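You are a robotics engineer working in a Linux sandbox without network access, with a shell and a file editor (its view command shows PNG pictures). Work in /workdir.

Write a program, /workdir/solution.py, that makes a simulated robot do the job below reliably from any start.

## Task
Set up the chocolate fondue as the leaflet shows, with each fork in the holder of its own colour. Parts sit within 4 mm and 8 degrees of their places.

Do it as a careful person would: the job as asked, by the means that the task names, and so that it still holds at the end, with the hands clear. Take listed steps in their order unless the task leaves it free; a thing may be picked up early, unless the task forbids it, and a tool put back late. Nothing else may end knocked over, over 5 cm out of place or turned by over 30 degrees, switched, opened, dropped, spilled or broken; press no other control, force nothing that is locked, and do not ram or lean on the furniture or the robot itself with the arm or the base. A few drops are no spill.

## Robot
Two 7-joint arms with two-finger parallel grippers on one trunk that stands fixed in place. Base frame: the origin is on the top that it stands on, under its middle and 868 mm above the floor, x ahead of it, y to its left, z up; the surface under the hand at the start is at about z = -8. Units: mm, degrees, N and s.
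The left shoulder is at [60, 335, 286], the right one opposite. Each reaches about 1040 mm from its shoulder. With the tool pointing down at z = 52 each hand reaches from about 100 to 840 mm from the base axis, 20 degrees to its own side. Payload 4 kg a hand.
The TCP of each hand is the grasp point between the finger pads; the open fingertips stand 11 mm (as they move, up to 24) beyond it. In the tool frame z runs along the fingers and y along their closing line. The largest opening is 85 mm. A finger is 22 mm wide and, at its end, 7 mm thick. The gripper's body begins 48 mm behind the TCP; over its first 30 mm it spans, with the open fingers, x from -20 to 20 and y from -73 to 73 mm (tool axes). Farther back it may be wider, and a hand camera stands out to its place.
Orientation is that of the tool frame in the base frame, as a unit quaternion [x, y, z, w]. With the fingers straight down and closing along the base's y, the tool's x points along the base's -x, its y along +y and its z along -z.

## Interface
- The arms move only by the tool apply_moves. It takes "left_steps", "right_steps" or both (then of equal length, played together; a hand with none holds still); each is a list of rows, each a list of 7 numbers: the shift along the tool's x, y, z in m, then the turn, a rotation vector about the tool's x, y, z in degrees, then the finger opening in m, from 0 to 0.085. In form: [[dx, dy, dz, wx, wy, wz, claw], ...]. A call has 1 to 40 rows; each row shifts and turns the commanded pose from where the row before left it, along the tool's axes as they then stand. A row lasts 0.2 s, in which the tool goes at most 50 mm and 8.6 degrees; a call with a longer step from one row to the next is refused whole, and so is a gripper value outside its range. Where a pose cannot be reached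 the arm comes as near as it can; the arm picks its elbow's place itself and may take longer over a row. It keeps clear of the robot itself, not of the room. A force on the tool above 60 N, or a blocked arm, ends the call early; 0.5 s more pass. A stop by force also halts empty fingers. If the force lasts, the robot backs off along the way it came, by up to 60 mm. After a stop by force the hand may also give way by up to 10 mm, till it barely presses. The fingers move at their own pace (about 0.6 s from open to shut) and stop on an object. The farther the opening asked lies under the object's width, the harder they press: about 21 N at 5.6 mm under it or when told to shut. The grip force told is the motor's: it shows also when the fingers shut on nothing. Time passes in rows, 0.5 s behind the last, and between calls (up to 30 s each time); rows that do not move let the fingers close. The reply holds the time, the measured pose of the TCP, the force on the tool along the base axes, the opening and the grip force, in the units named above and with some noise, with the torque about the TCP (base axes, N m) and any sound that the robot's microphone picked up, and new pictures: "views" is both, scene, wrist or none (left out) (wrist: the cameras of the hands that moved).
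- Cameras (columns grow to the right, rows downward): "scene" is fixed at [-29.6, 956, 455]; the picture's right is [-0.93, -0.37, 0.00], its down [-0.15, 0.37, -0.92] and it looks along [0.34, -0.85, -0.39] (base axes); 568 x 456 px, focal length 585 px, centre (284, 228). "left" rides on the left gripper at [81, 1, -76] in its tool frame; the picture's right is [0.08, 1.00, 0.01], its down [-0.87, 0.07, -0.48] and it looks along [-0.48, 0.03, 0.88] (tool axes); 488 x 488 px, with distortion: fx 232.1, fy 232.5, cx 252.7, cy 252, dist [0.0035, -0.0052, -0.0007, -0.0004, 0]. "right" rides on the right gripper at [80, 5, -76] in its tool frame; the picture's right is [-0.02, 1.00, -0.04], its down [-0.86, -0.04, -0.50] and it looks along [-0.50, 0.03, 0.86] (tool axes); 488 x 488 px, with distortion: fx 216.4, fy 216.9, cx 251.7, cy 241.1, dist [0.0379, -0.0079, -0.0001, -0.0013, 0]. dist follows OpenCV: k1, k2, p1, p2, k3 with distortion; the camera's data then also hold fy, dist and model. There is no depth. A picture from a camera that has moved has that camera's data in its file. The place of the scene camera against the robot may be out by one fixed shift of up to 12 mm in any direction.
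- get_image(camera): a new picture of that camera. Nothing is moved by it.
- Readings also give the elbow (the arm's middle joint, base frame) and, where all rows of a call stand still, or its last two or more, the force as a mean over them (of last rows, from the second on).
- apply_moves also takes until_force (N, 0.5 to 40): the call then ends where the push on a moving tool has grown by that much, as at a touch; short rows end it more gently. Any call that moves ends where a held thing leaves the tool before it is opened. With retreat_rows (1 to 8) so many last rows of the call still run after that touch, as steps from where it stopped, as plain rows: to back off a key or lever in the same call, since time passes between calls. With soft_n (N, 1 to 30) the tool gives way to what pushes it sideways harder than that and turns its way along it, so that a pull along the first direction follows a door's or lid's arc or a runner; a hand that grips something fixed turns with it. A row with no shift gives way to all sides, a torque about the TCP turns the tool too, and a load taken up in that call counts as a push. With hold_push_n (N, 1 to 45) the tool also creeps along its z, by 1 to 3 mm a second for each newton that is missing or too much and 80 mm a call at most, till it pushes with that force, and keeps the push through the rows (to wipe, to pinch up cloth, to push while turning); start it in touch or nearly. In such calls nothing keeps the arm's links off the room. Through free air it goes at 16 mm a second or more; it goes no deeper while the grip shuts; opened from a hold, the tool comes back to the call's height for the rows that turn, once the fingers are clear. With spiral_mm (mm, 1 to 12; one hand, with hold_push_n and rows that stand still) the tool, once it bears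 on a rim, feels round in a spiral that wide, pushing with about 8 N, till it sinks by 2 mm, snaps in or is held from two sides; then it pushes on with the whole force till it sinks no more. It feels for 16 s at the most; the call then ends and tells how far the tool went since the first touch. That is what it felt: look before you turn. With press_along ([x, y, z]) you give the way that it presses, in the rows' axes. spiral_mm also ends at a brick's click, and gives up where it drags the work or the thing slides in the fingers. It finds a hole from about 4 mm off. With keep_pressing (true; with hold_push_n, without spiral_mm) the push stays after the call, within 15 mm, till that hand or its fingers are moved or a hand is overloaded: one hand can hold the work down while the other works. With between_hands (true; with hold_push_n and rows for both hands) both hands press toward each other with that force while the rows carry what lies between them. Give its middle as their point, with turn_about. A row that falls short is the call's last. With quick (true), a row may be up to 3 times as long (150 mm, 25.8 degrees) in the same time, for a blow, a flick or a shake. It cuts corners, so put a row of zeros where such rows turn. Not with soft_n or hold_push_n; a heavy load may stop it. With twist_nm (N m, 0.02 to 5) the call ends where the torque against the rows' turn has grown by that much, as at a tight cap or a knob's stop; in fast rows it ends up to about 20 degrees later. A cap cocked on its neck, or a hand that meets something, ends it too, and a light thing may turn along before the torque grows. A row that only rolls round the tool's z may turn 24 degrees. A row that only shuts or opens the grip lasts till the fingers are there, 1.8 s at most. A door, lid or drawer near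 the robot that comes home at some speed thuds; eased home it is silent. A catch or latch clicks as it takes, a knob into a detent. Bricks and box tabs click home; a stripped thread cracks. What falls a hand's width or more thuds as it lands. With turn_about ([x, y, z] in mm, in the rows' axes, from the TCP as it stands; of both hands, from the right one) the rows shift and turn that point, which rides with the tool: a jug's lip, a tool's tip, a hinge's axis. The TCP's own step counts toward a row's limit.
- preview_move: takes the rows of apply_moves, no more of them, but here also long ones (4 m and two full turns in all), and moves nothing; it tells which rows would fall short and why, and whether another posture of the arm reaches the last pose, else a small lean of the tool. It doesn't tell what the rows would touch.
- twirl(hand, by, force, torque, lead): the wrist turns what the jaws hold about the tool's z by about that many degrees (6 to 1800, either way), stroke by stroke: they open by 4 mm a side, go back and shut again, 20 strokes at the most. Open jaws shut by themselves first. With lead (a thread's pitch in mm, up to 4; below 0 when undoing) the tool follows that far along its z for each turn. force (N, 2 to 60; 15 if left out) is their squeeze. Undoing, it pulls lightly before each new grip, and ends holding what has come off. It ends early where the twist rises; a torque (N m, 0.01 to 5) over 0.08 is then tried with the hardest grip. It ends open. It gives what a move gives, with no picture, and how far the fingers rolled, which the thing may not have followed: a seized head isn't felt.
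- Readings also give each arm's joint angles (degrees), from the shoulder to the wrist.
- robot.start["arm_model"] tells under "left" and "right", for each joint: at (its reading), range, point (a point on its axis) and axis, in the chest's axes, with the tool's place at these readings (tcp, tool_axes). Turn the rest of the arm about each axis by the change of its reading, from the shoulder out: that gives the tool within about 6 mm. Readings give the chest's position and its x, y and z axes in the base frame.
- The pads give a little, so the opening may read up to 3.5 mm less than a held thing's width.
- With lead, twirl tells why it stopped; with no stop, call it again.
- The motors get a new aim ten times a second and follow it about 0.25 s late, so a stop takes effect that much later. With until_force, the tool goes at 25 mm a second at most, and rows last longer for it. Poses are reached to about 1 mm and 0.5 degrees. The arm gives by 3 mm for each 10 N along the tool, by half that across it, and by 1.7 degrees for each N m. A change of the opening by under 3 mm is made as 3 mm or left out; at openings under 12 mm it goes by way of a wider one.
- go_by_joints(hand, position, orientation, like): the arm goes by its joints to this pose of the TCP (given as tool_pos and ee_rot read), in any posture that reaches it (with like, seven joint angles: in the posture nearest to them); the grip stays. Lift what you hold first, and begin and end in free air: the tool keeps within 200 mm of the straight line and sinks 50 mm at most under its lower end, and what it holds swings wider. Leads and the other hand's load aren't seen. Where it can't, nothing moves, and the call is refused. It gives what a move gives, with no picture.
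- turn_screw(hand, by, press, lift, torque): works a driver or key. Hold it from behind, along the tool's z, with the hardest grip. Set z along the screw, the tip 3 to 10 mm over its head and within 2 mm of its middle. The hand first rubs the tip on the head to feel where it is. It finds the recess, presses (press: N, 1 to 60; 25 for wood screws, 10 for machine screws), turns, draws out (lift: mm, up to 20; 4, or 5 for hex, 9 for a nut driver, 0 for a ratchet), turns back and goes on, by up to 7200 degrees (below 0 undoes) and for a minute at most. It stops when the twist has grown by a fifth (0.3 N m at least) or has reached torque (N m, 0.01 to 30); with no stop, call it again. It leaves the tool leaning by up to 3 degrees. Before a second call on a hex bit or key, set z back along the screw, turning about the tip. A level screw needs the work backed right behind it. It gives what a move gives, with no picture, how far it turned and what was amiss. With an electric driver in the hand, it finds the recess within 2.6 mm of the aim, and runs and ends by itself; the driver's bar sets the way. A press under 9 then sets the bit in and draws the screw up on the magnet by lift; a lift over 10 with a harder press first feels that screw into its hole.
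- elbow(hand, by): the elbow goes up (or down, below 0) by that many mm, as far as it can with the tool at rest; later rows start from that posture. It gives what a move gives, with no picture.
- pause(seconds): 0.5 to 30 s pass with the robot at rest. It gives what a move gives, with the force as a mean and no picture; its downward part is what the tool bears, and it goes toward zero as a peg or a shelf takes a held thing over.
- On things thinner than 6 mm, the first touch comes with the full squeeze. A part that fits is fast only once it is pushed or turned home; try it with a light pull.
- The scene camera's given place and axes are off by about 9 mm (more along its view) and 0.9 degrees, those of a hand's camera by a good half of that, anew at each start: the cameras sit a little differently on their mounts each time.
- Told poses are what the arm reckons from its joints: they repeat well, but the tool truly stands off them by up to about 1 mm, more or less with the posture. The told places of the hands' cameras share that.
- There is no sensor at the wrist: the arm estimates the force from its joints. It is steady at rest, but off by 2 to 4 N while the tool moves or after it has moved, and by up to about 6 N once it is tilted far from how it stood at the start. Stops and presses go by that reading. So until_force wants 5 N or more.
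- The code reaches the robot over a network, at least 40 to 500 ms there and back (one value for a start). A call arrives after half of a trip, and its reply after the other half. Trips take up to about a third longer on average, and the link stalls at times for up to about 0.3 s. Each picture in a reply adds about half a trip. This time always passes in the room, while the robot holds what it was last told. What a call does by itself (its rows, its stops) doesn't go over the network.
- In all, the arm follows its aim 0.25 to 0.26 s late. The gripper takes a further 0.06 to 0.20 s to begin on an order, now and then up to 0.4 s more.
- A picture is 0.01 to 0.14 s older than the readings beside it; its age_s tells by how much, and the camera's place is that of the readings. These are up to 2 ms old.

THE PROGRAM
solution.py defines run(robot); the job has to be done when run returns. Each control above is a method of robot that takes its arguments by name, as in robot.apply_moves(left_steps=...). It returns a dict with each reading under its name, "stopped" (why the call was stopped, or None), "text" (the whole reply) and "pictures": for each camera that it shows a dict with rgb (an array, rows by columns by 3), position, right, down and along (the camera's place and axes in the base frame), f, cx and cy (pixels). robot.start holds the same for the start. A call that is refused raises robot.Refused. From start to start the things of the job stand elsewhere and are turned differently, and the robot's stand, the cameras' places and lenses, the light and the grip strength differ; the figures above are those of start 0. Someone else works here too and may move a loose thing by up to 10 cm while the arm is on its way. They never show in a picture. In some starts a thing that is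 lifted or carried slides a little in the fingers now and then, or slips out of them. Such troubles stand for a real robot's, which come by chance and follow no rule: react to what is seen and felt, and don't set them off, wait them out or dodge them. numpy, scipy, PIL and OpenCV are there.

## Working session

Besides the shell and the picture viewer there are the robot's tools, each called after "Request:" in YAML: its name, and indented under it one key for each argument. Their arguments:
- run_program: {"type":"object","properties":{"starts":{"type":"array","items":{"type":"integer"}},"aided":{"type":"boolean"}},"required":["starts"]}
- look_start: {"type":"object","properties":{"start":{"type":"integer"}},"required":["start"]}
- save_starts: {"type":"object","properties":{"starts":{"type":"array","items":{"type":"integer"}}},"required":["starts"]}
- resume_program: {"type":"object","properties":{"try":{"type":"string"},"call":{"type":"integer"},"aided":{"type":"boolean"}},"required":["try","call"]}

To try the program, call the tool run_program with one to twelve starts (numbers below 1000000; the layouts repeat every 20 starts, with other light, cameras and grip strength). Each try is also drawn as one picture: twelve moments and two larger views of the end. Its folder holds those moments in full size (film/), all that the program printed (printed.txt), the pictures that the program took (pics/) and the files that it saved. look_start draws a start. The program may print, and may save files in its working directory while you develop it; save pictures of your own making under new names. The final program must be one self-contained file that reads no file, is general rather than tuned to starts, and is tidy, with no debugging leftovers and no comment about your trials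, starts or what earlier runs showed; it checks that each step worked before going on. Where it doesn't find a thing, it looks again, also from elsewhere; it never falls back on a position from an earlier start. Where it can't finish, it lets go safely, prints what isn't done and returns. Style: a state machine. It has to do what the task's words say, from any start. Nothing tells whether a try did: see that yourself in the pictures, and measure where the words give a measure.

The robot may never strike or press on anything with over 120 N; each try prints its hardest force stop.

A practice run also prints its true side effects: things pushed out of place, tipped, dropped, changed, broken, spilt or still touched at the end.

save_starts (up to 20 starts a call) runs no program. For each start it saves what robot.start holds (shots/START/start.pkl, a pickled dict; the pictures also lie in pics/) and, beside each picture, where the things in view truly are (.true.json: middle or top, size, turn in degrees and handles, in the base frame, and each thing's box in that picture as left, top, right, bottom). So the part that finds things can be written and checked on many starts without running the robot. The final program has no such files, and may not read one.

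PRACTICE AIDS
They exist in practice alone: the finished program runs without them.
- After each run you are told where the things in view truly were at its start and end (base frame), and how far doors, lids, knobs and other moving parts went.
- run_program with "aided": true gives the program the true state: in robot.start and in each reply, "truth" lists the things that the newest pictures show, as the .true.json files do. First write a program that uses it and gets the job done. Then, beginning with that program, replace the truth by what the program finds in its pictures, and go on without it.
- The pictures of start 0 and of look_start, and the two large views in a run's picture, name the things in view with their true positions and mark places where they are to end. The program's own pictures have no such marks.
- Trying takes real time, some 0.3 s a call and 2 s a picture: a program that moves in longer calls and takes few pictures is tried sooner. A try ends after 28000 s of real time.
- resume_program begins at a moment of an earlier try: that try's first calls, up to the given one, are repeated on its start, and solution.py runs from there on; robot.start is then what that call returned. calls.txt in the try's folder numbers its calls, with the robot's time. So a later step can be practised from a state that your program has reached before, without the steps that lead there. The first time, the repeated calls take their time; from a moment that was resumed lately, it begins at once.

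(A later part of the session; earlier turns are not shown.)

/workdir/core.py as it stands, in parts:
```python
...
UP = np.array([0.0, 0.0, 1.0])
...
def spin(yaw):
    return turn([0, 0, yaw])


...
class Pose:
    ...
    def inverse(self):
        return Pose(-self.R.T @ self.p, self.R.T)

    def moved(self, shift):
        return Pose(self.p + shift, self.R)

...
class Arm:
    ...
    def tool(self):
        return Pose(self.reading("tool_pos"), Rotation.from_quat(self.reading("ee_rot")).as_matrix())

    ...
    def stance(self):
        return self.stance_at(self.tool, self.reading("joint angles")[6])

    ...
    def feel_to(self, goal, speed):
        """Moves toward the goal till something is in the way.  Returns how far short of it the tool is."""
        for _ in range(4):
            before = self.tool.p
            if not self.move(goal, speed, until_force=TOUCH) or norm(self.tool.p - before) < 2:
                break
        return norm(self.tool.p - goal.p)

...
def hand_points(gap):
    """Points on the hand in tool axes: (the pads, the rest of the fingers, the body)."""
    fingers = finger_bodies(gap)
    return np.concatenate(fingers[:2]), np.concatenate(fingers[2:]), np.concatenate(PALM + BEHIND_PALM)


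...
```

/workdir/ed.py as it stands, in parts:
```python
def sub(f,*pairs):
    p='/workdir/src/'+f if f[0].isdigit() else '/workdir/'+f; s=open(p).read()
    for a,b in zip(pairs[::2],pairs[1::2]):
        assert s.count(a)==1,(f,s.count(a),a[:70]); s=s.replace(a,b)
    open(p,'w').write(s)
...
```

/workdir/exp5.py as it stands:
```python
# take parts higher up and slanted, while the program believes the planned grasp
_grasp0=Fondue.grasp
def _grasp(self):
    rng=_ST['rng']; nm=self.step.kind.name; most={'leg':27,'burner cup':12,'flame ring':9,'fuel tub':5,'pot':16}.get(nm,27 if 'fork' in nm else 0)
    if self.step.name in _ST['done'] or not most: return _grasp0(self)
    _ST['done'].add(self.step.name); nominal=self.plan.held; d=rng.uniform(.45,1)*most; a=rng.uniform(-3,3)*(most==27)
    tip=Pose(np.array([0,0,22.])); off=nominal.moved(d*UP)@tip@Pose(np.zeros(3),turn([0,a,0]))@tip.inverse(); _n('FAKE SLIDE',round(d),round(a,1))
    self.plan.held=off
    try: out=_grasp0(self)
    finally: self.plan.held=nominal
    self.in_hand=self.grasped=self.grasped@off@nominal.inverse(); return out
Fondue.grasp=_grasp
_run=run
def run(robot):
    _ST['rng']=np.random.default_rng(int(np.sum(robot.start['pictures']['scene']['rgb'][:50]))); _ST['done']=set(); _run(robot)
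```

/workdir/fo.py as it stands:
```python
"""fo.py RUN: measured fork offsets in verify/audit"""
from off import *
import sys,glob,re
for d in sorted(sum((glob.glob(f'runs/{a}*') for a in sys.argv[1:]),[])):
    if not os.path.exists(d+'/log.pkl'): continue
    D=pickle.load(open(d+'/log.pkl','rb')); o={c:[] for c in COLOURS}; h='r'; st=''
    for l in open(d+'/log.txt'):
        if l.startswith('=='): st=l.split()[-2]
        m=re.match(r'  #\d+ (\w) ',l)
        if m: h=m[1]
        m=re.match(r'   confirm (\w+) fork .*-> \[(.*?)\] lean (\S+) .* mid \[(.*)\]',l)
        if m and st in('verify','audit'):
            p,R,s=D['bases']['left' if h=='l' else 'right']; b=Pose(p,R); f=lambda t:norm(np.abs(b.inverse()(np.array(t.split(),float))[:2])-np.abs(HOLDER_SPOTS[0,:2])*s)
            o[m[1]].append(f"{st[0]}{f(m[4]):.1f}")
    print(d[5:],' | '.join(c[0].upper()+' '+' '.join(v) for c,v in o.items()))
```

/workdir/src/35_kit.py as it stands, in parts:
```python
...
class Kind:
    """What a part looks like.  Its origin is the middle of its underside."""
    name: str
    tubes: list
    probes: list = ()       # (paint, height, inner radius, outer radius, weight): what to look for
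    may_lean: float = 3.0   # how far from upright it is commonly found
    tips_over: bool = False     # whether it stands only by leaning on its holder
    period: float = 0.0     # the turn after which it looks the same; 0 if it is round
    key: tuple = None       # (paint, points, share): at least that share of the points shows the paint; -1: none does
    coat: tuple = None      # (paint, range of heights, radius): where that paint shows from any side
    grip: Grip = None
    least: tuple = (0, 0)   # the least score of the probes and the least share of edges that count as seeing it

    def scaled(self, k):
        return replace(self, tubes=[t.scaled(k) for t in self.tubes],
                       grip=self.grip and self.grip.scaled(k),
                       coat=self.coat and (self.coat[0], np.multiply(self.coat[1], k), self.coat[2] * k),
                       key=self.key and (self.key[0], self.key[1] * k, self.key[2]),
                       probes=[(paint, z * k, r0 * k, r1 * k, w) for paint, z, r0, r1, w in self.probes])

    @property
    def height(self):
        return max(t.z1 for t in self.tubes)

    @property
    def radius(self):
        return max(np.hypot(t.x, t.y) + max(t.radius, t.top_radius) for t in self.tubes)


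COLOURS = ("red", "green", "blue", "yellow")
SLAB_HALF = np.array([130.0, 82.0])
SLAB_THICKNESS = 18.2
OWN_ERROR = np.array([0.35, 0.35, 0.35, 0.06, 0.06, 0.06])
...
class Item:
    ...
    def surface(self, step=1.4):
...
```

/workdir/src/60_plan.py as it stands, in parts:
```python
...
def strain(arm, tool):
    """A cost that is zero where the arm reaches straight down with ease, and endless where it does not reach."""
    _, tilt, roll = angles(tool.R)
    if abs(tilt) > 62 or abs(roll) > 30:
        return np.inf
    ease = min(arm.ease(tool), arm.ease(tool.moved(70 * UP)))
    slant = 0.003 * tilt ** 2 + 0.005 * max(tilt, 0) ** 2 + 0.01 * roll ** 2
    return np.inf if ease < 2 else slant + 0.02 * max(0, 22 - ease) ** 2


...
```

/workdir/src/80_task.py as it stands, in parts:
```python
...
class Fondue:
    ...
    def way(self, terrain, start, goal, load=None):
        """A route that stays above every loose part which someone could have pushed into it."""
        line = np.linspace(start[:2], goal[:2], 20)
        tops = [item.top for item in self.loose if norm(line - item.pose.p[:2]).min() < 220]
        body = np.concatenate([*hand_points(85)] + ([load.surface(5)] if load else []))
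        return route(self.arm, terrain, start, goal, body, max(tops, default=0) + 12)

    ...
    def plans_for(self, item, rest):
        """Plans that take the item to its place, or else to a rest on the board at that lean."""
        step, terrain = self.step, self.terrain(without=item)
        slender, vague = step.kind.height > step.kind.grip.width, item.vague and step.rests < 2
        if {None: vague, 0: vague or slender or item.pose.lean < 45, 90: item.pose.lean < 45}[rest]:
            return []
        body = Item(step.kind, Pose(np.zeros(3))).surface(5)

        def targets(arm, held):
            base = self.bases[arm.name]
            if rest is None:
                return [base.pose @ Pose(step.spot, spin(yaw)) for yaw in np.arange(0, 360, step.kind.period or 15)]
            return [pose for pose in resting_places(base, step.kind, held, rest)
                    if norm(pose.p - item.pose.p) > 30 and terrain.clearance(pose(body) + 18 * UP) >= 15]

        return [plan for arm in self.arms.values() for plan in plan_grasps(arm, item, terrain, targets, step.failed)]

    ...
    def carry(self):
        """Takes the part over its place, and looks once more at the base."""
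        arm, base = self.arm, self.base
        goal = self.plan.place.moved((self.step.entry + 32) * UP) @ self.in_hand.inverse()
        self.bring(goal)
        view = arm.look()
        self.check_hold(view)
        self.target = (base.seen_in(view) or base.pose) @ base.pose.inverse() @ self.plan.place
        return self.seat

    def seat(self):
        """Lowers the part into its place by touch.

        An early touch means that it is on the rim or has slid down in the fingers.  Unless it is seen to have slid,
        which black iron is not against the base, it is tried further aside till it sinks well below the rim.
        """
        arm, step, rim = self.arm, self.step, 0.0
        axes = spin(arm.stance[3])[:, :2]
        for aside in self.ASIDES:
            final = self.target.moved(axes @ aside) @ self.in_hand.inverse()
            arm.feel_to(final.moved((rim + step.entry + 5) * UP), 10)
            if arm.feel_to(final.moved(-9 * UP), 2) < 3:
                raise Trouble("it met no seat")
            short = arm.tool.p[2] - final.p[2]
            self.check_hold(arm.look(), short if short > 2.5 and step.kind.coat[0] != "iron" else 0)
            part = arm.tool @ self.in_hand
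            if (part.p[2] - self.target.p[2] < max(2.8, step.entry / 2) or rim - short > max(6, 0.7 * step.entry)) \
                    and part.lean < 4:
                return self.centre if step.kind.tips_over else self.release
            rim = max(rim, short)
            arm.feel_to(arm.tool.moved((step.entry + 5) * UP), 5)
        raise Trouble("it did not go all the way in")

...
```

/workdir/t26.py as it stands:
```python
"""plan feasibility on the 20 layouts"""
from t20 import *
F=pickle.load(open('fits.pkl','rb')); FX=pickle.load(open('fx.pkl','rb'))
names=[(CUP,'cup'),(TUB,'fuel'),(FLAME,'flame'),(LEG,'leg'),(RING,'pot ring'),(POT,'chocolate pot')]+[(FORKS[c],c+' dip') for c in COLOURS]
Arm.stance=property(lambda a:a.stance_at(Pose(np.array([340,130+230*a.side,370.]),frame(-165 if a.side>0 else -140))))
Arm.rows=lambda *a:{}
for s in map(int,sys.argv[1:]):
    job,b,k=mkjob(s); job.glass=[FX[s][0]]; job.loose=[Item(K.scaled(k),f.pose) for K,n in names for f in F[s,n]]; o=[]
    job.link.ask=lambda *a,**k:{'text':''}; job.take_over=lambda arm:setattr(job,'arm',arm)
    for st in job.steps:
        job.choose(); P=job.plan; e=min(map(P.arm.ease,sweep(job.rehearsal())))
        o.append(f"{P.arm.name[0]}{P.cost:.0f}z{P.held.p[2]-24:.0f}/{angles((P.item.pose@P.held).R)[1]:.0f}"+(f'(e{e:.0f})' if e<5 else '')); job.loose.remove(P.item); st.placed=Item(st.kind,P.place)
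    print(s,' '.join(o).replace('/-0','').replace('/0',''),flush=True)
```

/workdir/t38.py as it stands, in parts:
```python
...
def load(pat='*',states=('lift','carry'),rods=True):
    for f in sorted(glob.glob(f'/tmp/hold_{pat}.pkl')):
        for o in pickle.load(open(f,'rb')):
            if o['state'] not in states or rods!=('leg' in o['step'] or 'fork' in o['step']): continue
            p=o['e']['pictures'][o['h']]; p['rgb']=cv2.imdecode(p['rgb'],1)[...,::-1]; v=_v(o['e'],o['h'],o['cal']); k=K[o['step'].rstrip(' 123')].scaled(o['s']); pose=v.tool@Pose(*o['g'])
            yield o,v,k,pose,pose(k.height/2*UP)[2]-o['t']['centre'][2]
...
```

View /workdir/v/a.png

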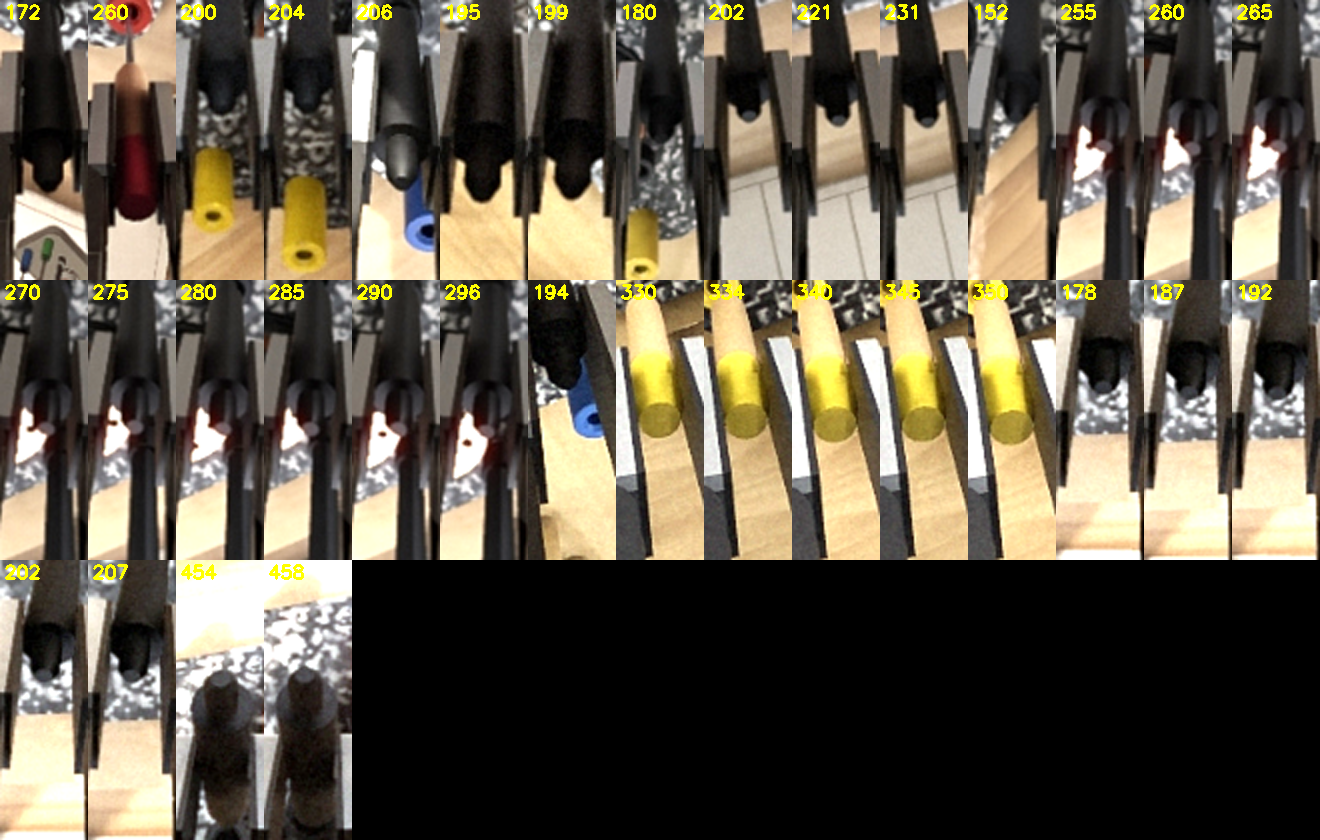

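```bash
cd /workdir && python3 - <<'E'
from ed import *
sub('80_task.py',
"""        body = np.concatenate([*hand_points(85)] + ([load.surface(5)] if load else []))
""","""        body = np.concatenate([*hand_points(85)] + [load.surface(5) + slide * UP for slide in (0, 30) if load])
""",
"""(self.step.entry + 32) * UP) @ self.in_hand.inverse()
        self.bring""","""(self.step.entry + max(32, self.step.kind.slack)) * UP) @ self.in_hand.inverse()
        self.bring""",
"""            arm.feel_to(final.moved((rim + step.entry + 5) * UP), 10)
""","""            arm.feel_to(final.moved((arm.tool.p - final.p) * UP), 10)
""",
"""short if short > 2.5 and step.kind.coat[0] != "iron" else 0)""","""short if telling and 2.5 < short < step.kind.slack else 0)""",
"""        axes = spin(arm.stance[3])[:, :2]
""","""        axes, telling = spin(arm.stance[3])[:, :2], step.kind.coat[0] != "iron" and not step.kind.slender
""",
"""            if (part.p[2] - self.target.p[2] < max(2.8, step.entry / 2) or rim - short > max(6, 0.7 * step.entry)) \\
                    and part.lean < 4:
""","""            deep = part.p[2] - self.target.p[2] < max(2.8, step.entry / 2, step.entry - 12)
            if (deep or rim - short > max(6, 0.7 * step.entry)) and part.lean < 4:
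""",
"""Unless it is seen to have slid,
        which black iron is not against the base, it is tried further aside till it sinks well below the rim.""",
"""Unless it is seen to have slid,
        which does not show on rods or black iron, it is tried further aside till it sinks well below the rim.""",
"""        slender, vague = step.kind.height > step.kind.grip.width, item.vague and step.rests < 2
        if {None: vague, 0: vague or slender or""","""        tall, vague = step.kind.height > step.kind.grip.width, item.vague and step.rests < 2
        if {None: vague, 0: vague or tall or""")
sub('35_kit.py','''    @property
    def radius(self):
''','''    @property
    def slender(self):
        return self.height > 5 * self.radius

    @property
    def slack(self):
        """How far it can slide down in the fingers before it leaves them."""
        return self.height - self.grip.tips[0]

    @property
    def radius(self):
''')
sub('exp5.py',"'leg':27","'leg':35","27 if 'fork'","35 if 'fork'","a=rng.uniform(-3,3)*(most==27)","a=rng.uniform(-2,2)*(most==35)")
E
./build.sh dev.py exp5.py
```

```text
(no output)
```

Request:
run_program:
  starts: [70,72,76,77,80,64,66,69]
  aided: true

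```text
start 70: the program ran to its end; ended at 1236 s after 507 calls; force stops 0; side effects: none; picture: runs/022_start70/film.png
truly, at the start (base frame, mm): burner cup middle [246.0, 383.0, 20.0], turned 88.0 degrees; fuel paste tub middle [216.0, 232.0, 24.0], turned 128.0 degrees; flame ring middle [197.0, 164.0, 16.0], turned 12.0 degrees; iron leg middle [258.0, 162.0, 56.0], turned 83.0 degrees; iron leg middle [292.0, 135.0, 56.0], turned -123.0 degrees; iron leg middle [377.0, 129.0, 56.0], turned -52.0 degrees; pot ring middle [313.0, 274.0, 23.0], turned -85.0 degrees; chocolate pot middle [344.0, -383.0, 40.0], turned -134.0 degrees; green dipping fork middle [230.0, -229.0, 83.0], turned -85.0 degrees; red dipping fork middle [235.0, -288.0, 83.0], turned -85.0 degrees; blue dipping fork middle [240.0, -347.0, 83.0], turned -85.0 degrees; yellow dipping fork middle [246.0, -406.0, 83.0], turned -85.0 degrees; nutcracker lever middle [612.0, 305.0, 217.0], turned to -0.0 degrees (shut 0.0, open 62.0); citrus press lever middle [596.0, 554.0, 340.0], turned to -0.0 degrees (shut 0.0, open 65.0); orange half middle [304.0, 494.0, 26.0], turned 95.0 degrees; leaflet middle [544.0, -70.0, 128.0], turned -87.0 degrees
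truly, at the end (base frame, mm): burner cup middle [266.0, -27.0, 37.0], turned -56.0 degrees; flame ring middle [265.0, -26.0, 60.0], turned -137.0 degrees; iron leg middle [240.0, -83.0, 74.0], turned 0.0 degrees; iron leg middle [231.0, 23.0, 74.0], turned -89.0 degrees; iron leg middle [327.0, -22.0, 74.0], turned -75.0 degrees; pot ring middle [261.0, -20.0, 115.0], turned 36.0 degrees; chocolate pot middle [270.0, -54.0, 138.0], turned -85.0 degrees; green dipping fork middle [236.0, -138.0, 101.0], turned 67.0 degrees; red dipping fork middle [293.0, 86.0, 101.0], turned -62.0 degrees; blue dipping fork middle [314.0, -137.0, 101.0], turned -85.0 degrees; yellow dipping fork middle [216.0, 77.0, 101.0], turned 91.0 degrees; raclette pan middle [177.0, 779.0, 6.0], turned 5.0 degrees; orange half middle [289.0, 662.0, 26.0], turned 95.0 degrees
truly, parts that move: nutcracker lever turns from 0 (shut) to 62 (open) degrees: -0 at the start, -0 to -0 on the way, -0 at the end; citrus press lever turns from 0 (shut) to 65 (open) degrees: -0 at the start, -0 to -0 on the way, -0 at the end; oat flaker crank turns from 0 (shut) to 360 (open) degrees: 0 at the start, 0 to 0 on the way, 0 at the end
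The fondue is set up.

start 72: the program ran to its end; ended at 1491 s after 549 calls; force stops 0; side effects: none; picture: runs/022_start72/film.png
truly, at the start (base frame, mm): burner cup middle [229.0, 210.0, 19.0], turned 32.0 degrees; fuel paste tub middle [246.0, 276.0, 22.0], turned -179.0 degrees; flame ring middle [237.0, 348.0, 15.0], turned -150.0 degrees; iron leg middle [276.0, 176.0, 53.0], turned -31.0 degrees; iron leg middle [337.0, 208.0, 53.0], turned 108.0 degrees; iron leg middle [376.0, 187.0, 53.0], turned 148.0 degrees; pot ring middle [344.0, 313.0, 21.0], turned -43.0 degrees; chocolate pot middle [390.0, -262.0, 38.0], turned -95.0 degrees; green dipping fork middle [284.0, -168.0, 78.0], turned -83.0 degrees; red dipping fork middle [290.0, -223.0, 78.0], turned -83.0 degrees; blue dipping fork middle [297.0, -279.0, 78.0], turned -83.0 degrees; yellow dipping fork middle [303.0, -334.0, 78.0], turned -83.0 degrees; citrus press lever middle [620.0, 613.0, 325.0], turned to -0.0 degrees (shut 0.0, open 65.0); nutcracker lever middle [643.0, 364.0, 202.0], turned to -0.0 degrees (shut 0.0, open 62.0); orange half middle [334.0, 547.0, 26.0], turned 97.0 degrees; citrus press middle [581.0, 608.0, 92.0], turned -83.0 degrees
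truly, at the end (base frame, mm): burner cup middle [312.0, 23.0, 35.0], turned -52.0 degrees; fuel paste tub middle [312.0, 23.0, 43.0], turned 97.0 degrees; flame ring middle [312.0, 23.0, 56.0], turned -129.0 degrees; iron leg middle [289.0, -31.0, 70.0], turned -10.0 degrees; iron leg middle [369.0, 29.0, 70.0], turned 131.0 degrees; iron leg middle [278.0, 69.0, 70.0], turned -177.0 degrees; pot ring middle [320.0, 23.0, 108.0], turned -83.0 degrees; chocolate pot middle [314.0, -3.0, 130.0], turned -85.0 degrees; green dipping fork middle [289.0, -88.0, 95.0], turned 121.0 degrees; red dipping fork middle [334.0, 129.0, 95.0], turned -82.0 degrees; blue dipping fork middle [361.0, -79.0, 95.0], turned -45.0 degrees; yellow dipping fork middle [266.0, 123.0, 95.0], turned -64.0 degrees; juice glass middle [209.0, 624.0, 36.0], turned 97.0 degrees; orange half middle [315.0, 707.0, 26.0], turned 97.0 degrees
truly, parts that move: citrus press lever turns from 0 (shut) to 65 (open) degrees: -0 at the start, -0 to -0 on the way, -0 at the end; nutcracker lever turns from 0 (shut) to 62 (open) degrees: -0 at the start, -0 to -0 on the way, -0 at the end; oat flaker crank turns from 0 (shut) to 360 (open) degrees: 0 at the start, 0 to 0 on the way, 0 at the end
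The fondue is set up.

start 76: the program ran to its end; ended at 1191 s after 478 calls; force stops 0; side effects: none; picture: runs/022_start76/film.png
truly, at the start (base frame, mm): burner cup middle [267.0, 338.0, 19.0], turned -81.0 degrees; fuel paste tub middle [258.0, 454.0, 23.0], turned -176.0 degrees; flame ring middle [323.0, 432.0, 16.0], turned -33.0 degrees; iron leg middle [289.0, 209.0, 55.0], turned 61.0 degrees; iron leg middle [353.0, 198.0, 55.0], turned 106.0 degrees; iron leg middle [417.0, 229.0, 55.0], turned -142.0 degrees; pot ring middle [382.0, 332.0, 22.0], turned -41.0 degrees; chocolate pot middle [452.0, -314.0, 40.0], turned 12.0 degrees; green dipping fork middle [255.0, -153.0, 82.0], turned -90.0 degrees; red dipping fork middle [255.0, -211.0, 82.0], turned -90.0 degrees; blue dipping fork middle [255.0, -269.0, 82.0], turned -90.0 degrees; yellow dipping fork middle [254.0, -327.0, 82.0], turned -90.0 degrees; citrus press lever middle [690.0, 589.0, 331.0], turned to -0.0 degrees (shut 0.0, open 65.0); orange half middle [396.0, 559.0, 26.0], turned 90.0 degrees; orange half middle [396.0, 640.0, 26.0], turned 90.0 degrees; breakfast board middle [396.0, 629.0, 2.0], turned 90.0 degrees
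truly, at the end (base frame, mm): burner cup middle [309.0, 41.0, 37.0], turned 21.0 degrees; flame ring middle [309.0, 41.0, 59.0], turned -135.0 degrees; iron leg middle [280.0, 93.0, 73.0], turned 180.0 degrees; iron leg middle [370.0, 41.0, 73.0], turned 12.0 degrees; iron leg middle [279.0, -11.0, 73.0], turned -127.0 degrees; pot ring middle [319.0, 40.0, 114.0], turned -90.0 degrees; chocolate pot middle [308.0, 14.0, 136.0], turned -92.0 degrees; green dipping fork middle [270.0, -64.0, 100.0], turned -61.0 degrees; red dipping fork middle [352.0, 149.0, 100.0], turned -122.0 degrees; blue dipping fork middle [347.0, -65.0, 100.0], turned -138.0 degrees; yellow dipping fork middle [268.0, 151.0, 100.0], turned -106.0 degrees
truly, parts that move: citrus press lever turns from 0 (shut) to 65 (open) degrees: -0 at the start, -0 to -0 on the way, -0 at the end; nutcracker lever turns from 0 (shut) to 62 (open) degrees: -0 at the start, -0 to -0 on the way, -0 at the end; nut mill crank turns from 0 (shut) to 360 (open) degrees: 0 at the start, 0 to 0 on the way, 0 at the end; oat flaker crank turns from 0 (shut) to 360 (open) degrees: 0 at the start, 0 to 0 on the way, 0 at the end
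The flame ring may have moved.
The fondue is set up.

start 77: the program ran to its end; ended at 1093 s after 507 calls; force stops 0; side effects: none; picture: runs/022_start77/film.png
truly, at the start (base frame, mm): burner cup middle [230.0, 455.0, 19.0], turned 154.0 degrees; fuel paste tub middle [238.0, 341.0, 23.0], turned -165.0 degrees; flame ring middle [315.0, 479.0, 16.0], turned 152.0 degrees; iron leg middle [274.0, 254.0, 55.0], turned 135.0 degrees; iron leg middle [371.0, 248.0, 55.0], turned 101.0 degrees; iron leg middle [407.0, 233.0, 55.0], turned 70.0 degrees; pot ring middle [370.0, 373.0, 22.0], turned -91.0 degrees; chocolate pot middle [407.0, -232.0, 40.0], turned -58.0 degrees; green dipping fork middle [235.0, -106.0, 82.0], turned -91.0 degrees; red dipping fork middle [234.0, -164.0, 82.0], turned -91.0 degrees; blue dipping fork middle [240.0, -232.0, 82.0], turned 1.0 degrees; yellow dipping fork middle [231.0, -280.0, 82.0], turned -91.0 degrees; citrus press lever middle [683.0, 627.0, 338.0], turned to -0.0 degrees (shut 0.0, open 65.0); nutcracker lever middle [672.0, 378.0, 217.0], turned to -0.0 degrees (shut 0.0, open 62.0); leaflet middle [580.0, 80.0, 128.0], turned -98.0 degrees; granite base middle [292.0, 86.0, 35.0], turned -91.0 degrees
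truly, at the end (base frame, mm): burner cup middle [291.0, 86.0, 37.0], turned 64.0 degrees; flame ring middle [292.0, 87.0, 58.0], turned 44.0 degrees; iron leg middle [261.0, 34.0, 72.0], turned 103.0 degrees; iron leg middle [263.0, 138.0, 72.0], turned 141.0 degrees; iron leg middle [352.0, 84.0, 72.0], turned 97.0 degrees; pot ring middle [287.0, 94.0, 113.0], turned 28.0 degrees; chocolate pot middle [292.0, 59.0, 136.0], turned -90.0 degrees; green dipping fork middle [253.0, -18.0, 99.0], turned -98.0 degrees; red dipping fork middle [330.0, 192.0, 99.0], turned -78.0 degrees; blue dipping fork middle [330.0, -21.0, 99.0], turned 33.0 degrees; yellow dipping fork middle [253.0, 193.0, 99.0], turned -43.0 degrees; juice glass middle [274.0, 696.0, 39.0], turned 89.0 degrees
truly, parts that move: citrus press lever turns from 0 (shut) to 65 (open) degrees: -0 at the start, -0 to -0 on the way, -0 at the end; nutcracker lever turns from 0 (shut) to 62 (open) degrees: -0 at the start, -0 to -0 on the way, -0 at the end; oat flaker crank turns from 0 (shut) to 360 (open) degrees: 0 at the start, 0 to 0 on the way, 0 at the end
yellow fork: the left arm did not get where it was sent
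The fondue is set up.

start 80: the program ran to its end; ended at 1189 s after 532 calls; force stops 0; side effects: none; picture: runs/022_start80/film.png
truly, at the start (base frame, mm): burner cup middle [225.0, 268.0, 16.0], turned 160.0 degrees; fuel paste tub middle [269.0, 489.0, 20.0], turned 49.0 degrees; flame ring middle [203.0, 465.0, 13.0], turned -59.0 degrees; iron leg middle [261.0, 240.0, 53.0], turned -100.0 degrees; iron leg middle [313.0, 238.0, 53.0], turned -110.0 degrees; iron leg middle [378.0, 233.0, 53.0], turned -121.0 degrees; pot ring middle [318.0, 389.0, 19.0], turned 20.0 degrees; chocolate pot middle [452.0, -234.0, 37.0], turned 86.0 degrees; green dipping fork middle [241.0, -126.0, 80.0], turned 170.0 degrees; red dipping fork middle [244.0, -185.0, 80.0], turned -87.0 degrees; blue dipping fork middle [248.0, -244.0, 80.0], turned -87.0 degrees; yellow dipping fork middle [251.0, -303.0, 80.0], turned -87.0 degrees; citrus press lever middle [630.0, 646.0, 332.0], turned to -0.0 degrees (shut 0.0, open 65.0); nutcracker lever middle [639.0, 396.0, 211.0], turned to -0.0 degrees (shut 0.0, open 62.0); leaflet middle [586.0, 79.0, 124.0], turned -89.0 degrees; granite base middle [283.0, 75.0, 32.0], turned -87.0 degrees
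truly, at the end (base frame, mm): burner cup middle [284.0, 76.0, 34.0], turned 179.0 degrees; fuel paste tub middle [285.0, 75.0, 42.0], turned -22.0 degrees; iron leg middle [344.0, 79.0, 71.0], turned -129.0 degrees; iron leg middle [249.0, 126.0, 71.0], turned -106.0 degrees; iron leg middle [256.0, 20.0, 71.0], turned 94.0 degrees; pot ring middle [278.0, 82.0, 112.0], turned 33.0 degrees; chocolate pot middle [287.0, 49.0, 136.0], turned -86.0 degrees; green dipping fork middle [250.0, -35.0, 98.0], turned -173.0 degrees; red dipping fork middle [314.0, 190.0, 98.0], turned 56.0 degrees; blue dipping fork middle [329.0, -36.0, 98.0], turned -123.0 degrees; yellow dipping fork middle [236.0, 181.0, 98.0], turned 127.0 degrees; orange half middle [328.0, 757.0, 22.0], turned 93.0 degrees
truly, parts that move: citrus press lever turns from 0 (shut) to 65 (open) degrees: -0 at the start, -0 to -0 on the way, -0 at the end; nutcracker lever turns from 0 (shut) to 62 (open) degrees: -0 at the start, -0 to -0 on the way, -0 at the end; oat flaker crank turns from 0 (shut) to 360 (open) degrees: 0 at the start, 0 to 0 on the way, 0 at the end
The fondue is set up.

start 64: the program ran to its end; ended at 1172 s after 528 calls; force stops 0; side effects: none; picture: runs/022_start64/film.png
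truly, at the start (base frame, mm): burner cup middle [198.0, 294.0, 15.0], turned -102.0 degrees; fuel paste tub middle [231.0, 194.0, 19.0], turned 67.0 degrees; flame ring middle [287.0, 350.0, 12.0], turned -168.0 degrees; iron leg middle [305.0, 116.0, 52.0], turned 5.0 degrees; iron leg middle [340.0, 152.0, 52.0], turned -21.0 degrees; iron leg middle [420.0, 116.0, 52.0], turned 158.0 degrees; pot ring middle [342.0, 238.0, 18.0], turned 151.0 degrees; chocolate pot middle [447.0, -394.0, 36.0], turned 111.0 degrees; green dipping fork middle [259.0, -255.0, 79.0], turned -85.0 degrees; red dipping fork middle [264.0, -314.0, 79.0], turned -85.0 degrees; blue dipping fork middle [268.0, -373.0, 79.0], turned -85.0 degrees; yellow dipping fork middle [273.0, -433.0, 79.0], turned -85.0 degrees; nutcracker lever middle [639.0, 276.0, 185.0], turned to -0.0 degrees (shut 0.0, open 62.0); leaflet middle [571.0, -17.0, 123.0], turned -84.0 degrees; granite base middle [297.0, -52.0, 31.0], turned -85.0 degrees; fondue board middle [317.0, -51.0, 16.0], turned -85.0 degrees
truly, at the end (base frame, mm): burner cup middle [297.0, -52.0, 33.0], turned -54.0 degrees; flame ring middle [299.0, -52.0, 56.0], turned 50.0 degrees; iron leg middle [262.0, -1.0, 70.0], turned 9.0 degrees; iron leg middle [271.0, -108.0, 70.0], turned -2.0 degrees; iron leg middle [358.0, -48.0, 70.0], turned 148.0 degrees; pot ring middle [306.0, -52.0, 112.0], turned -86.0 degrees; chocolate pot middle [300.0, -80.0, 135.0], turned -86.0 degrees; green dipping fork middle [266.0, -164.0, 97.0], turned 132.0 degrees; red dipping fork middle [330.0, 64.0, 97.0], turned -161.0 degrees; blue dipping fork middle [346.0, -163.0, 97.0], turned -96.0 degrees; yellow dipping fork middle [252.0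, 57.0, 97.0], turned -86.0 degrees; raclette pan middle [118.0, 747.0, 1.0], turned 5.0 degrees; raclette pan middle [216.0, 755.0, 1.0], turned 5.0 degrees
truly, parts that move: nutcracker lever turns from 0 (shut) to 62 (open) degrees: -0 at the start, -0 to -0 on the way, -0 at the end; citrus press lever turns from 0 (shut) to 65 (open) degrees: -0 at the start, -0 to -0 on the way, -0 at the end; nut mill crank turns from 0 (shut) to 360 (open) degrees: 0 at the start, 0 to 0 on the way, 0 at the end; oat flaker crank turns from 0 (shut) to 360 (open) degrees: 0 at the start, 0 to 0 on the way, 0 at the end
The fondue is set up.

start 66: the program ran to its end; ended at 962 s after 432 calls; force stops 0; side effects: none; picture: runs/022_start66/film.png
truly, at the start (base frame, mm): burner cup middle [223.0, 223.0, 20.0], turned 101.0 degrees; fuel paste tub middle [280.0, 261.0, 24.0], turned -137.0 degrees; flame ring middle [359.0, 398.0, 17.0], turned -161.0 degrees; iron leg middle [319.0, 164.0, 55.0], turned -111.0 degrees; iron leg middle [357.0, 191.0, 55.0], turned -91.0 degrees; iron leg middle [391.0, 174.0, 55.0], turned -130.0 degrees; pot ring middle [379.0, 286.0, 23.0], turned -95.0 degrees; chocolate pot middle [319.0, -399.0, 40.0], turned -37.0 degrees; green dipping fork middle [216.0, -174.0, 81.0], turned -95.0 degrees; red dipping fork middle [211.0, -230.0, 81.0], turned -95.0 degrees; blue dipping fork middle [206.0, -287.0, 81.0], turned -95.0 degrees; yellow dipping fork middle [201.0, -343.0, 81.0], turned -95.0 degrees; nutcracker lever middle [682.0, 276.0, 216.0], turned to -0.0 degrees (shut 0.0, open 62.0); leaflet middle [564.0, -47.0, 129.0], turned -94.0 degrees; granite base middle [284.0, 10.0, 35.0], turned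 -95.0 degrees; fondue board middle [303.0, 8.0, 21.0], turned -95.0 degrees
truly, at the end (base frame, mm): iron leg middle [343.0, 4.0, 72.0], turned -141.0 degrees; pot ring middle [293.0, 10.0, 111.0], turned -95.0 degrees; chocolate pot middle [281.0, -16.0, 134.0], turned -97.0 degrees; green dipping fork middle [237.0, -95.0, 98.0], turned -117.0 degrees; red dipping fork middle [330.0, 114.0, 98.0], turned -144.0 degrees; blue dipping fork middle [311.0, -101.0, 98.0], turned -169.0 degrees; yellow dipping fork middle [253.0, 119.0, 98.0], turned -85.0 degrees
truly, parts that move: nutcracker lever turns from 0 (shut) to 62 (open) degrees: -0 at the start, -0 to -0 on the way, -0 at the end; citrus press lever turns from 0 (shut) to 65 (open) degrees: -0 at the start, -0 to -0 on the way, -0 at the end; oat flaker crank turns from 0 (shut) to 360 (open) degrees: 0 at the start, 0 to 0 on the way, 0 at the end; linen drawer slides from 0 (shut) to 361 (open) mm: 0 at the start, 0 to 0 on the way, 0 at the end
The fondue is set up.

start 69: the program ran to its end; ended at 1441 s after 545 calls; force stops 0; side effects: none; picture: runs/022_start69/film.png
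truly, at the start (base frame, mm): burner cup middle [201.0, 194.0, 20.0], turned 137.0 degrees; fuel paste tub middle [243.0, 285.0, 24.0], turned 147.0 degrees; flame ring middle [216.0, 353.0, 17.0], turned 30.0 degrees; iron leg middle [287.0, 168.0, 57.0], turned 98.0 degrees; iron leg middle [344.0, 153.0, 57.0], turned -171.0 degrees; iron leg middle [377.0, 171.0, 57.0], turned 173.0 degrees; pot ring middle [346.0, 279.0, 23.0], turned -84.0 degrees; chocolate pot middle [428.0, -395.0, 41.0], turned 113.0 degrees; green dipping fork middle [271.0, -218.0, 85.0], turned 120.0 degrees; red dipping fork middle [272.0, -291.0, 85.0], turned -84.0 degrees; blue dipping fork middle [278.0, -351.0, 85.0], turned -84.0 degrees; yellow dipping fork middle [284.0, -410.0, 85.0], turned -84.0 degrees; nutcracker lever middle [641.0, 308.0, 201.0], turned to -0.0 degrees (shut 0.0, open 62.0); citrus press lever middle [624.0, 557.0, 326.0], turned to -0.0 degrees (shut 0.0, open 65.0); granite base middle [302.0, -27.0, 36.0], turned -84.0 degrees; fondue board middle [321.0, -25.0, 21.0], turned -84.0 degrees
truly, at the end (base frame, mm): burner cup middle [303.0, -26.0, 38.0], turned 68.0 degrees; fuel paste tub middle [303.0, -27.0, 46.0], turned 168.0 degrees; flame ring middle [302.0, -28.0, 61.0], turned 50.0 degrees; iron leg middle [276.0, -83.0, 75.0], turned 44.0 degrees; iron leg middle [364.0, -21.0, 75.0], turned 150.0 degrees; iron leg middle [266.0, 24.0, 75.0], turned 166.0 degrees; pot ring middle [312.0, -25.0, 117.0], turned -84.0 degrees; chocolate pot middle [307.0, -51.0, 141.0], turned -80.0 degrees; green dipping fork middle [273.0, -146.0, 103.0], turned -8.0 degrees; red dipping fork middle [333.0, 90.0, 103.0], turned -34.0 degrees; blue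 dipping fork middle [352.0, -131.0, 103.0], turned -50.0 degrees; yellow dipping fork middle [253.0, 83.0, 103.0], turned -58.0 degrees; raclette pan middle [304.0, 788.0, 6.0], turned 6.0 degrees
truly, parts that move: nutcracker lever turns from 0 (shut) to 62 (open) degrees: -0 at the start, -0 to -0 on the way, -0 at the end; citrus press lever turns from 0 (shut) to 65 (open) degrees: -0 at the start, -0 to -0 on the way, -0 at the end; nut mill crank turns from 0 (shut) to 360 (open) degrees: 0 at the start, 0 to 0 on the way, 0 at the end; oat flaker crank turns from 0 (shut) to 360 (open) degrees: 0 at the start, 0 to 0 on the way, 0 at the end
The pot may have moved.
The fondue is set up.
```

```bash
cd /workdir; python3 rep.py 022 | cut -c1-330; python3 fo.py 022 | cut -c1-250; for d in runs/022*; do echo $d $(awk '/^== .* seat/{n=$2$3; c=0; on=1; next} /^==/{if(on)printf "%s:%d ",n,c; on=0} on&&/PIC/{c++}' $d/log.txt); done
```

```text
022_start64 forks 3.7/2 2.6/1 2.8/2 4.0/3 | slide yellow fork/seat#403 [-2  1  0] tilt1; slide blue fork/seat#512 [ 3  1 -1] tilt1
022_start66 forks 2.8/2 2.4/1 2.2/2 2.8/2 | 
022_start69 forks 2.9/2 3.8/3 3.4/2 3.2/2 | slide pot/seat#340 [ 2 -1 -2] tilt1
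022_start70 forks 2.2/2 2.8/2 3.4/2 2.4/2 | 
022_start72 forks 2.4/2 3.3/2 2.3/2 4.0/3 | 
022_start76 forks 3.7/2 3.2/3 2.6/2 2.9/2 | slide leg 2/seat#251 [-3  1 -1] tilt5; slide pot ring/seat#323 [-1  1 -3] tilt0
022_start77 forks 2.8/2 3.8/3 2.5/2 2.9/2 | slide pot ring/seat#284 [-1 -2 -1] tilt1; slide yellow fork/seat#374 [-4  0 -1] tilt1; slide blue fork/seat#471 [-2  1 -1] tilt3
022_start80 forks 3.3/2 2.9/2 2.8/2 2.5/2 | slide pot ring/seat#293 [ 1  0 -4] tilt6; slide red fork/seat#390 [-3  0 -1] tilt3
022_start64 R v0.7 v2.9 a2.9 | G v3.8 v2.1 a2.3 | B v2.9 a3.0 | Y v4.2 v4.0 v3.3 a3.5
022_start66 R v3.3 a3.3 | G v2.4 a2.5 | B v1.9 a2.5 | Y v1.6 a2.4
022_start69 R v3.5 v2.9 a3.1 a3.2 | G v4.2 v3.0 a3.5 v3.6 a3.7 | B v5.0 v2.4 a2.9 a2.8 | Y v4.2 v2.9 a3.1 a3.0
022_start70 R v2.7 a2.8 a2.9 | G v2.3 a2.4 a2.5 | B v3.7 v3.8 v3.6 a3.7 v3.3 a3.4 | Y v5.1 v2.5 a2.8 a2.9
022_start72 R v4.1 v2.7 a3.5 a3.6 a3.4 | G v3.4 a4.3 v3.8 v2.3 a2.7 a3.0 | B v4.3 v2.8 a3.1 a4.0 v2.4 a2.6 | Y v3.2 a3.9 v3.2 a3.0 a2.9
022_start76 R v1.0 v3.5 a3.1 | G v2.8 a2.8 | B v2.8 a2.8 | Y v1.1 a2.7
022_start77 R v2.2 a2.5 | G v2.7 a3.3 | B v4.1 v2.7 a2.6 | Y v2.5 a2.9
022_start80 R v4.8 v3.3 a2.9 | G v3.1 a2.9 | B v2.9 a2.7 | Y v2.3 a2.7
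runs/022_start64 burnercup:1 fueltub:1 flamering:1 leg1:5 leg2:5 leg3:6 potring:1 potseat:1 redfork:6 yellowfork:2 greenfork:1 bluefork:5
runs/022_start66 burnercup:1 fueltub:1 flamering:1 leg1:6 leg2:2 leg3:6 potring:1 potseat:1 redfork:1 yellowfork:1 greenfork:1 bluefork:6
runs/022_start69 burnercup:1 fueltub:1 flamering:2 leg1:6 leg2:6 leg3:5 potring:1 potseat:3 redfork:1 yellowfork:5 greenfork:1 bluefork:1
runs/022_start70 burnercup:1 fueltub:1 flamering:1 leg1:5 leg2:5 leg3:6 potring:1 potseat:1 redfork:1 yellowfork:6 greenfork:1 bluefork:1
runs/022_start72 burnercup:1 fueltub:1 flamering:1 leg1:4 leg2:2 leg3:5 potring:1 potseat:1 potseat:1 redfork:1 yellowfork:6 greenfork:1 bluefork:5
runs/022_start76 burnercup:4 fueltub:1 flamering:1 leg1:5 leg2:7 leg3:4 potring:2 potseat:1 redfork:1 yellowfork:3 greenfork:1 bluefork:1
runs/022_start77 burnercup:1 fueltub:1 flamering:1 leg1:6 leg2:5 leg3:5 potring:1 potseat:1 redfork:1 yellowfork:6 greenfork:5 bluefork:7
runs/022_start80 burnercup:1 fueltub:1 flamering:1 leg1:6 leg2:5 leg3:5 potring:1 potring:1 potseat:1 redfork:7 yellowfork:1 greenfork:1 bluefork:8
```

```bash
cd /workdir && grep -B14 -A12 "did not get where" runs/022_start77/log.txt | grep -v "TRUE\|confirm" | cut -c1-230
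```

```text
  #341 l ap 2 p [232.2 -279.5 141.7] a [-277.3 -0.2 0.5] F [0.1 -0.4 0.3] gap 36.3 j [59 58 -42 54 35 78 5]  
  #342 l ap 4 until p [231.4 -279.9 151.4] a [-277.8 1.5 0.0] F [0.3 -0.3 -0.1] gap 36.3 j [60 59 -41 50 35 82 7]  
  #343 l ap 2 p [231.3 -280.1 152.3] a [-277.8 1.5 0.0] F [0.2 -0.6 0.6] gap 12.5 j [60 59 -41 50 35 82 7]  
  #344 l ap 1 p [231.3 -280.1 152.3] a [-277.8 1.5 0.0] F [0.6 -0.7 0.9] gap 12.5 j [60 59 -41 50 35 82 7]  PIC
   hold sup 0.80 n 45  d [0.1 0.2 0.3] rot [-0.0 0.0 0.0] -> [231.3 -278.0 6.4] lean 0.5 yaw -0.3
== yellow fork lift t=734.7
  #345 l ap 8 p [231.1 -280.0 201.8] a [-277.8 1.5 0.0] F [-0.3 0.2 -1.5] gap 12.5 j [62 57 -41 44 34 89 9]  
  #346 l ap 1 p [231.1 -279.9 201.4] a [-277.8 1.5 0.0] F [-0.3 0.0 -1.5] gap 12.5 j [62 57 -41 44 34 89 9]  PIC
   hold sup 0.21 n 38  d [0.0 0.0 0.0] rot [0.0 0.0 0.0] -> [231.5 -276.3 87.6] lean 1.7 yaw -0.3
== yellow fork carry t=737.7
  #347 l ap 27 p [230.7 -280.6 330.9] a [-277.9 2.0 0.1] F [1.3 -0.7 -0.6] gap 12.5 j [74 61 -36 3 36 119 22]  
     TEXT left hand out of reach, approached as far as the arm can: row 5 (row 5: joint 6 at its end (1 is at the shoulder); short by 6.0 mm and 0.0 degrees)
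PRINT yellow fork: the left arm did not get where it was sent
== yellow fork recover t=739.5
  #348 l ap 5 until p [230.5 -280.4 331.6] a [-277.8 1.9 -0.1] F [1.2 -0.7 -0.5] gap 12.5 j [74 61 -36 3 36 119 22]  
     TEXT left hand out of reach, approached as far as the arm can: row 1 (row 1: joint 6 at its end (1 is at the shoulder); short by 5.0 mm and 0.0 degrees)
== yellow fork carry t=740.3
  #349 l ap 23 p [256.2 193.9 233.6] a [-234.0 -0.4 0.2] F [0.9 -0.6 0.7] gap 12.5 j [25 -4 -8 125 -1 59 21]  
  #350 l ap 1 p [256.3 193.8 233.7] a [-234.0 -0.4 0.2] F [1.3 -0.5 0.5] gap 12.5 j [25 -4 -8 125 -1 59 21]  PIC
   hold sup 0.29 n 38  d [0.0 0.0 0.0] rot [0.0 0.0 0.0] -> [256.1 193.5 119.9] lean 0.3 yaw 43.5
   base seen ('[-0.56 0.57 0.04]', 0.03)
== yellow fork seat t=746.8
  #351 l ap 2 until p [255.1 195.3 233.4] a [-233.4 -0.4 0.2] F [1.3 -0.3 0.2] gap 12.5 j [25 -4 -8 125 -1 59 21]  
  #352 l ap 40 until p [255.6 194.9 169.5] a [-233.5 -0.4 0.2] F [1.5 -1.5 0.8] gap 12.5 j [26 3 -9 133 0 44 19] STOP stopped in row 35 (left hand): the force on the tool changed by as much as was asked; the  
```

```bash
cd /workdir && python3 - <<'E'
from ed import *
sub('60_plan.py',"""    ease = min(arm.ease(tool), arm.ease(tool.moved(70 * UP)))
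""","""    lifted = tool.moved(min(80 + tool.p[2], 330 - tool.p[2]) * UP)
    ease = min(arm.ease(tool), arm.ease(tool.moved(70 * UP)), max(arm.ease(lifted) + 5, 2))
""")
E
./build.sh dev.py; (python3 t26.py 0 1 2 3 4 5 6 7 8 9 > o1.txt & python3 t26.py 10 11 12 13 14 15 16 17 18 19 > o2.txt; wait); cat o1.txt o2.txt | sed 's/z-\?[0-9]*//g'
```

```text
0 r15/6 r16/-30(e-1) r14/-25(e3) r9 r10 r9 r12/-15 r9/1 r9/-5 r12/-15 r11 r11/10
1 r14/-1 l41/5(e3) r15/-25 r9 r10 r9/1 r14/-20 r9/-10 r10/-5 r12/-15 r10/-5 r11/10
2 r14/-6(e-12) l13/-10 l17/20 l10/5 l10/-10 l12/15 l11/-10 l10/-15 l9 l10/-5 l11 l11
3 r10/1 r9/1(e5) r22/-40 r9 r12/5 r9 r11/-10 r9/-5 l9 l16/10(e0) l11 l10/-5
4 r12/10 r9/-5 r11/-10(e4) r10/5 r9 r9 r10/-5 r9 r14/-10 r9/5 r12/-5 r11/10
5 r12/6 r11/-15 r10/-1 r10/5 r11/-15 r9 r10/-5 r10/-10 l9 r16/-20 r12/10 l12/-15
6 r10 r9 r13/-20(e4) r11/-15 r10/5 r9 r10/-5 r9/-11 l9 l19/-20 l11 l10/5
7 r11/5 r11/-15 r14/-25(e3) r9/-5 r12/-10 r9 r11/-15 r9 r9/-5 r13/-15 r11 r11/-10
8 l13/10 r9/-5 r31/-40 r10/-5 r9 r9/5 r10 r9/-5 r13/-10 r9/-5 r12/5 r11/10
9 r10/-1 r10 r11/-10(e2) r9 r10/-10 r9 r10 r9/-1 r10/-10 r9/-5 r10/-5 r11/-10
10 r11/-11(e-4) r10/-5 r12/-10 r10/5 r9 r9/5 r10/-5 r9/-6 l10/-5(e4) r11/10 r13/10 r13/15
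11 l11/-9 l23/-14 l14/15 l9 l9/5 l10/5 l11/-5 r9/-6 l9 r15/-20 r12/10 r16/-15
12 r12/1 r10 r11/-10 r9 r9/-5 r9 r10 r9 r9 r9/-5 r11 r10/-10
13 r10/-5(e1) l25/1(e4) r10 r10 r9/5 r9 r12/-15(e5) r9/-1 r9/-5 r11/-10 r11 r10/5
14 r11/5 r10 r11/-10 r11/-5 r12/-5 r9 r10 r9/5 l13/5 r16/-20 l11/-12 l18/-30
15 r11/4 r12/10(e-3) r15/-25(e4) r10/5 r12/-15 r9 r17/15(e-5) r9 r9 r11/-15 r11 r10/-10
16 r10/-5(e-2) r14/-25(e4) r14/-25(e5) r10/5 r10 r9/5 r10/5 r9 r9/-5 r12/-15 r11 r11/10
17 l15/16 r10/-5(e1) l13/10 l12/10 l13 l10/5 l12/-10 l9 l9 l12/5 l11 l11/-3
18 r11/-10 r9 r10/-1 r9/5 r9 r9 r10/-5 r9/-11 l11/-5 r13/-15 r14/10 r14/15
19 r18/-21(e-5) r12/5 r16/-30 r9 r10/-5 r9 r10/5 r9 r9/-5 r11/-10 r11 r11/10
```

```bash
cd /workdir && python3 - <<'E'
from ed import *
sub('80_task.py',"""        body = np.concatenate([*hand_points(85)] + [load.surface(5) + slide * UP for slide in (0, 30) if load])
""","""        body = np.concatenate(hand_points(85))
        if load:
            body = np.concatenate([body, load.surface(5), load.surface(5) + max(0, load.kind.slack - 30) * UP])
""",'''could have pushed into it."""''','''could have pushed into it, even if the load slides."""''')
E
./build.sh dev.py; python3 t26.py 2 10 15 19 | sed 's/z-\?[0-9]*//g'
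```

```text
2 r14/-6(e0) l13/-10 l17/20 l10/5 l10/-10 l12/15 l11/-10 l10/-15 l9 l10/-5 l11 l11
10 r11/-11(e5) r10/-5 r12/-10 r10/5 r9 r9/5 r10/-5 r9/-6 l10/-5(e3) r11/10 r13/10 r13/15
15 r11/4 r12(e-1) r15/-25 r10/5 r12/-15 r9 r17/15(e3) r9 r9 r11/-15 r11 r10/-10
19 r18/-21(e3) r12/5 r16/-30 r9 r10/-5 r9 r10/5 r9 r9/-5 r11/-10 r11 r11/10
```

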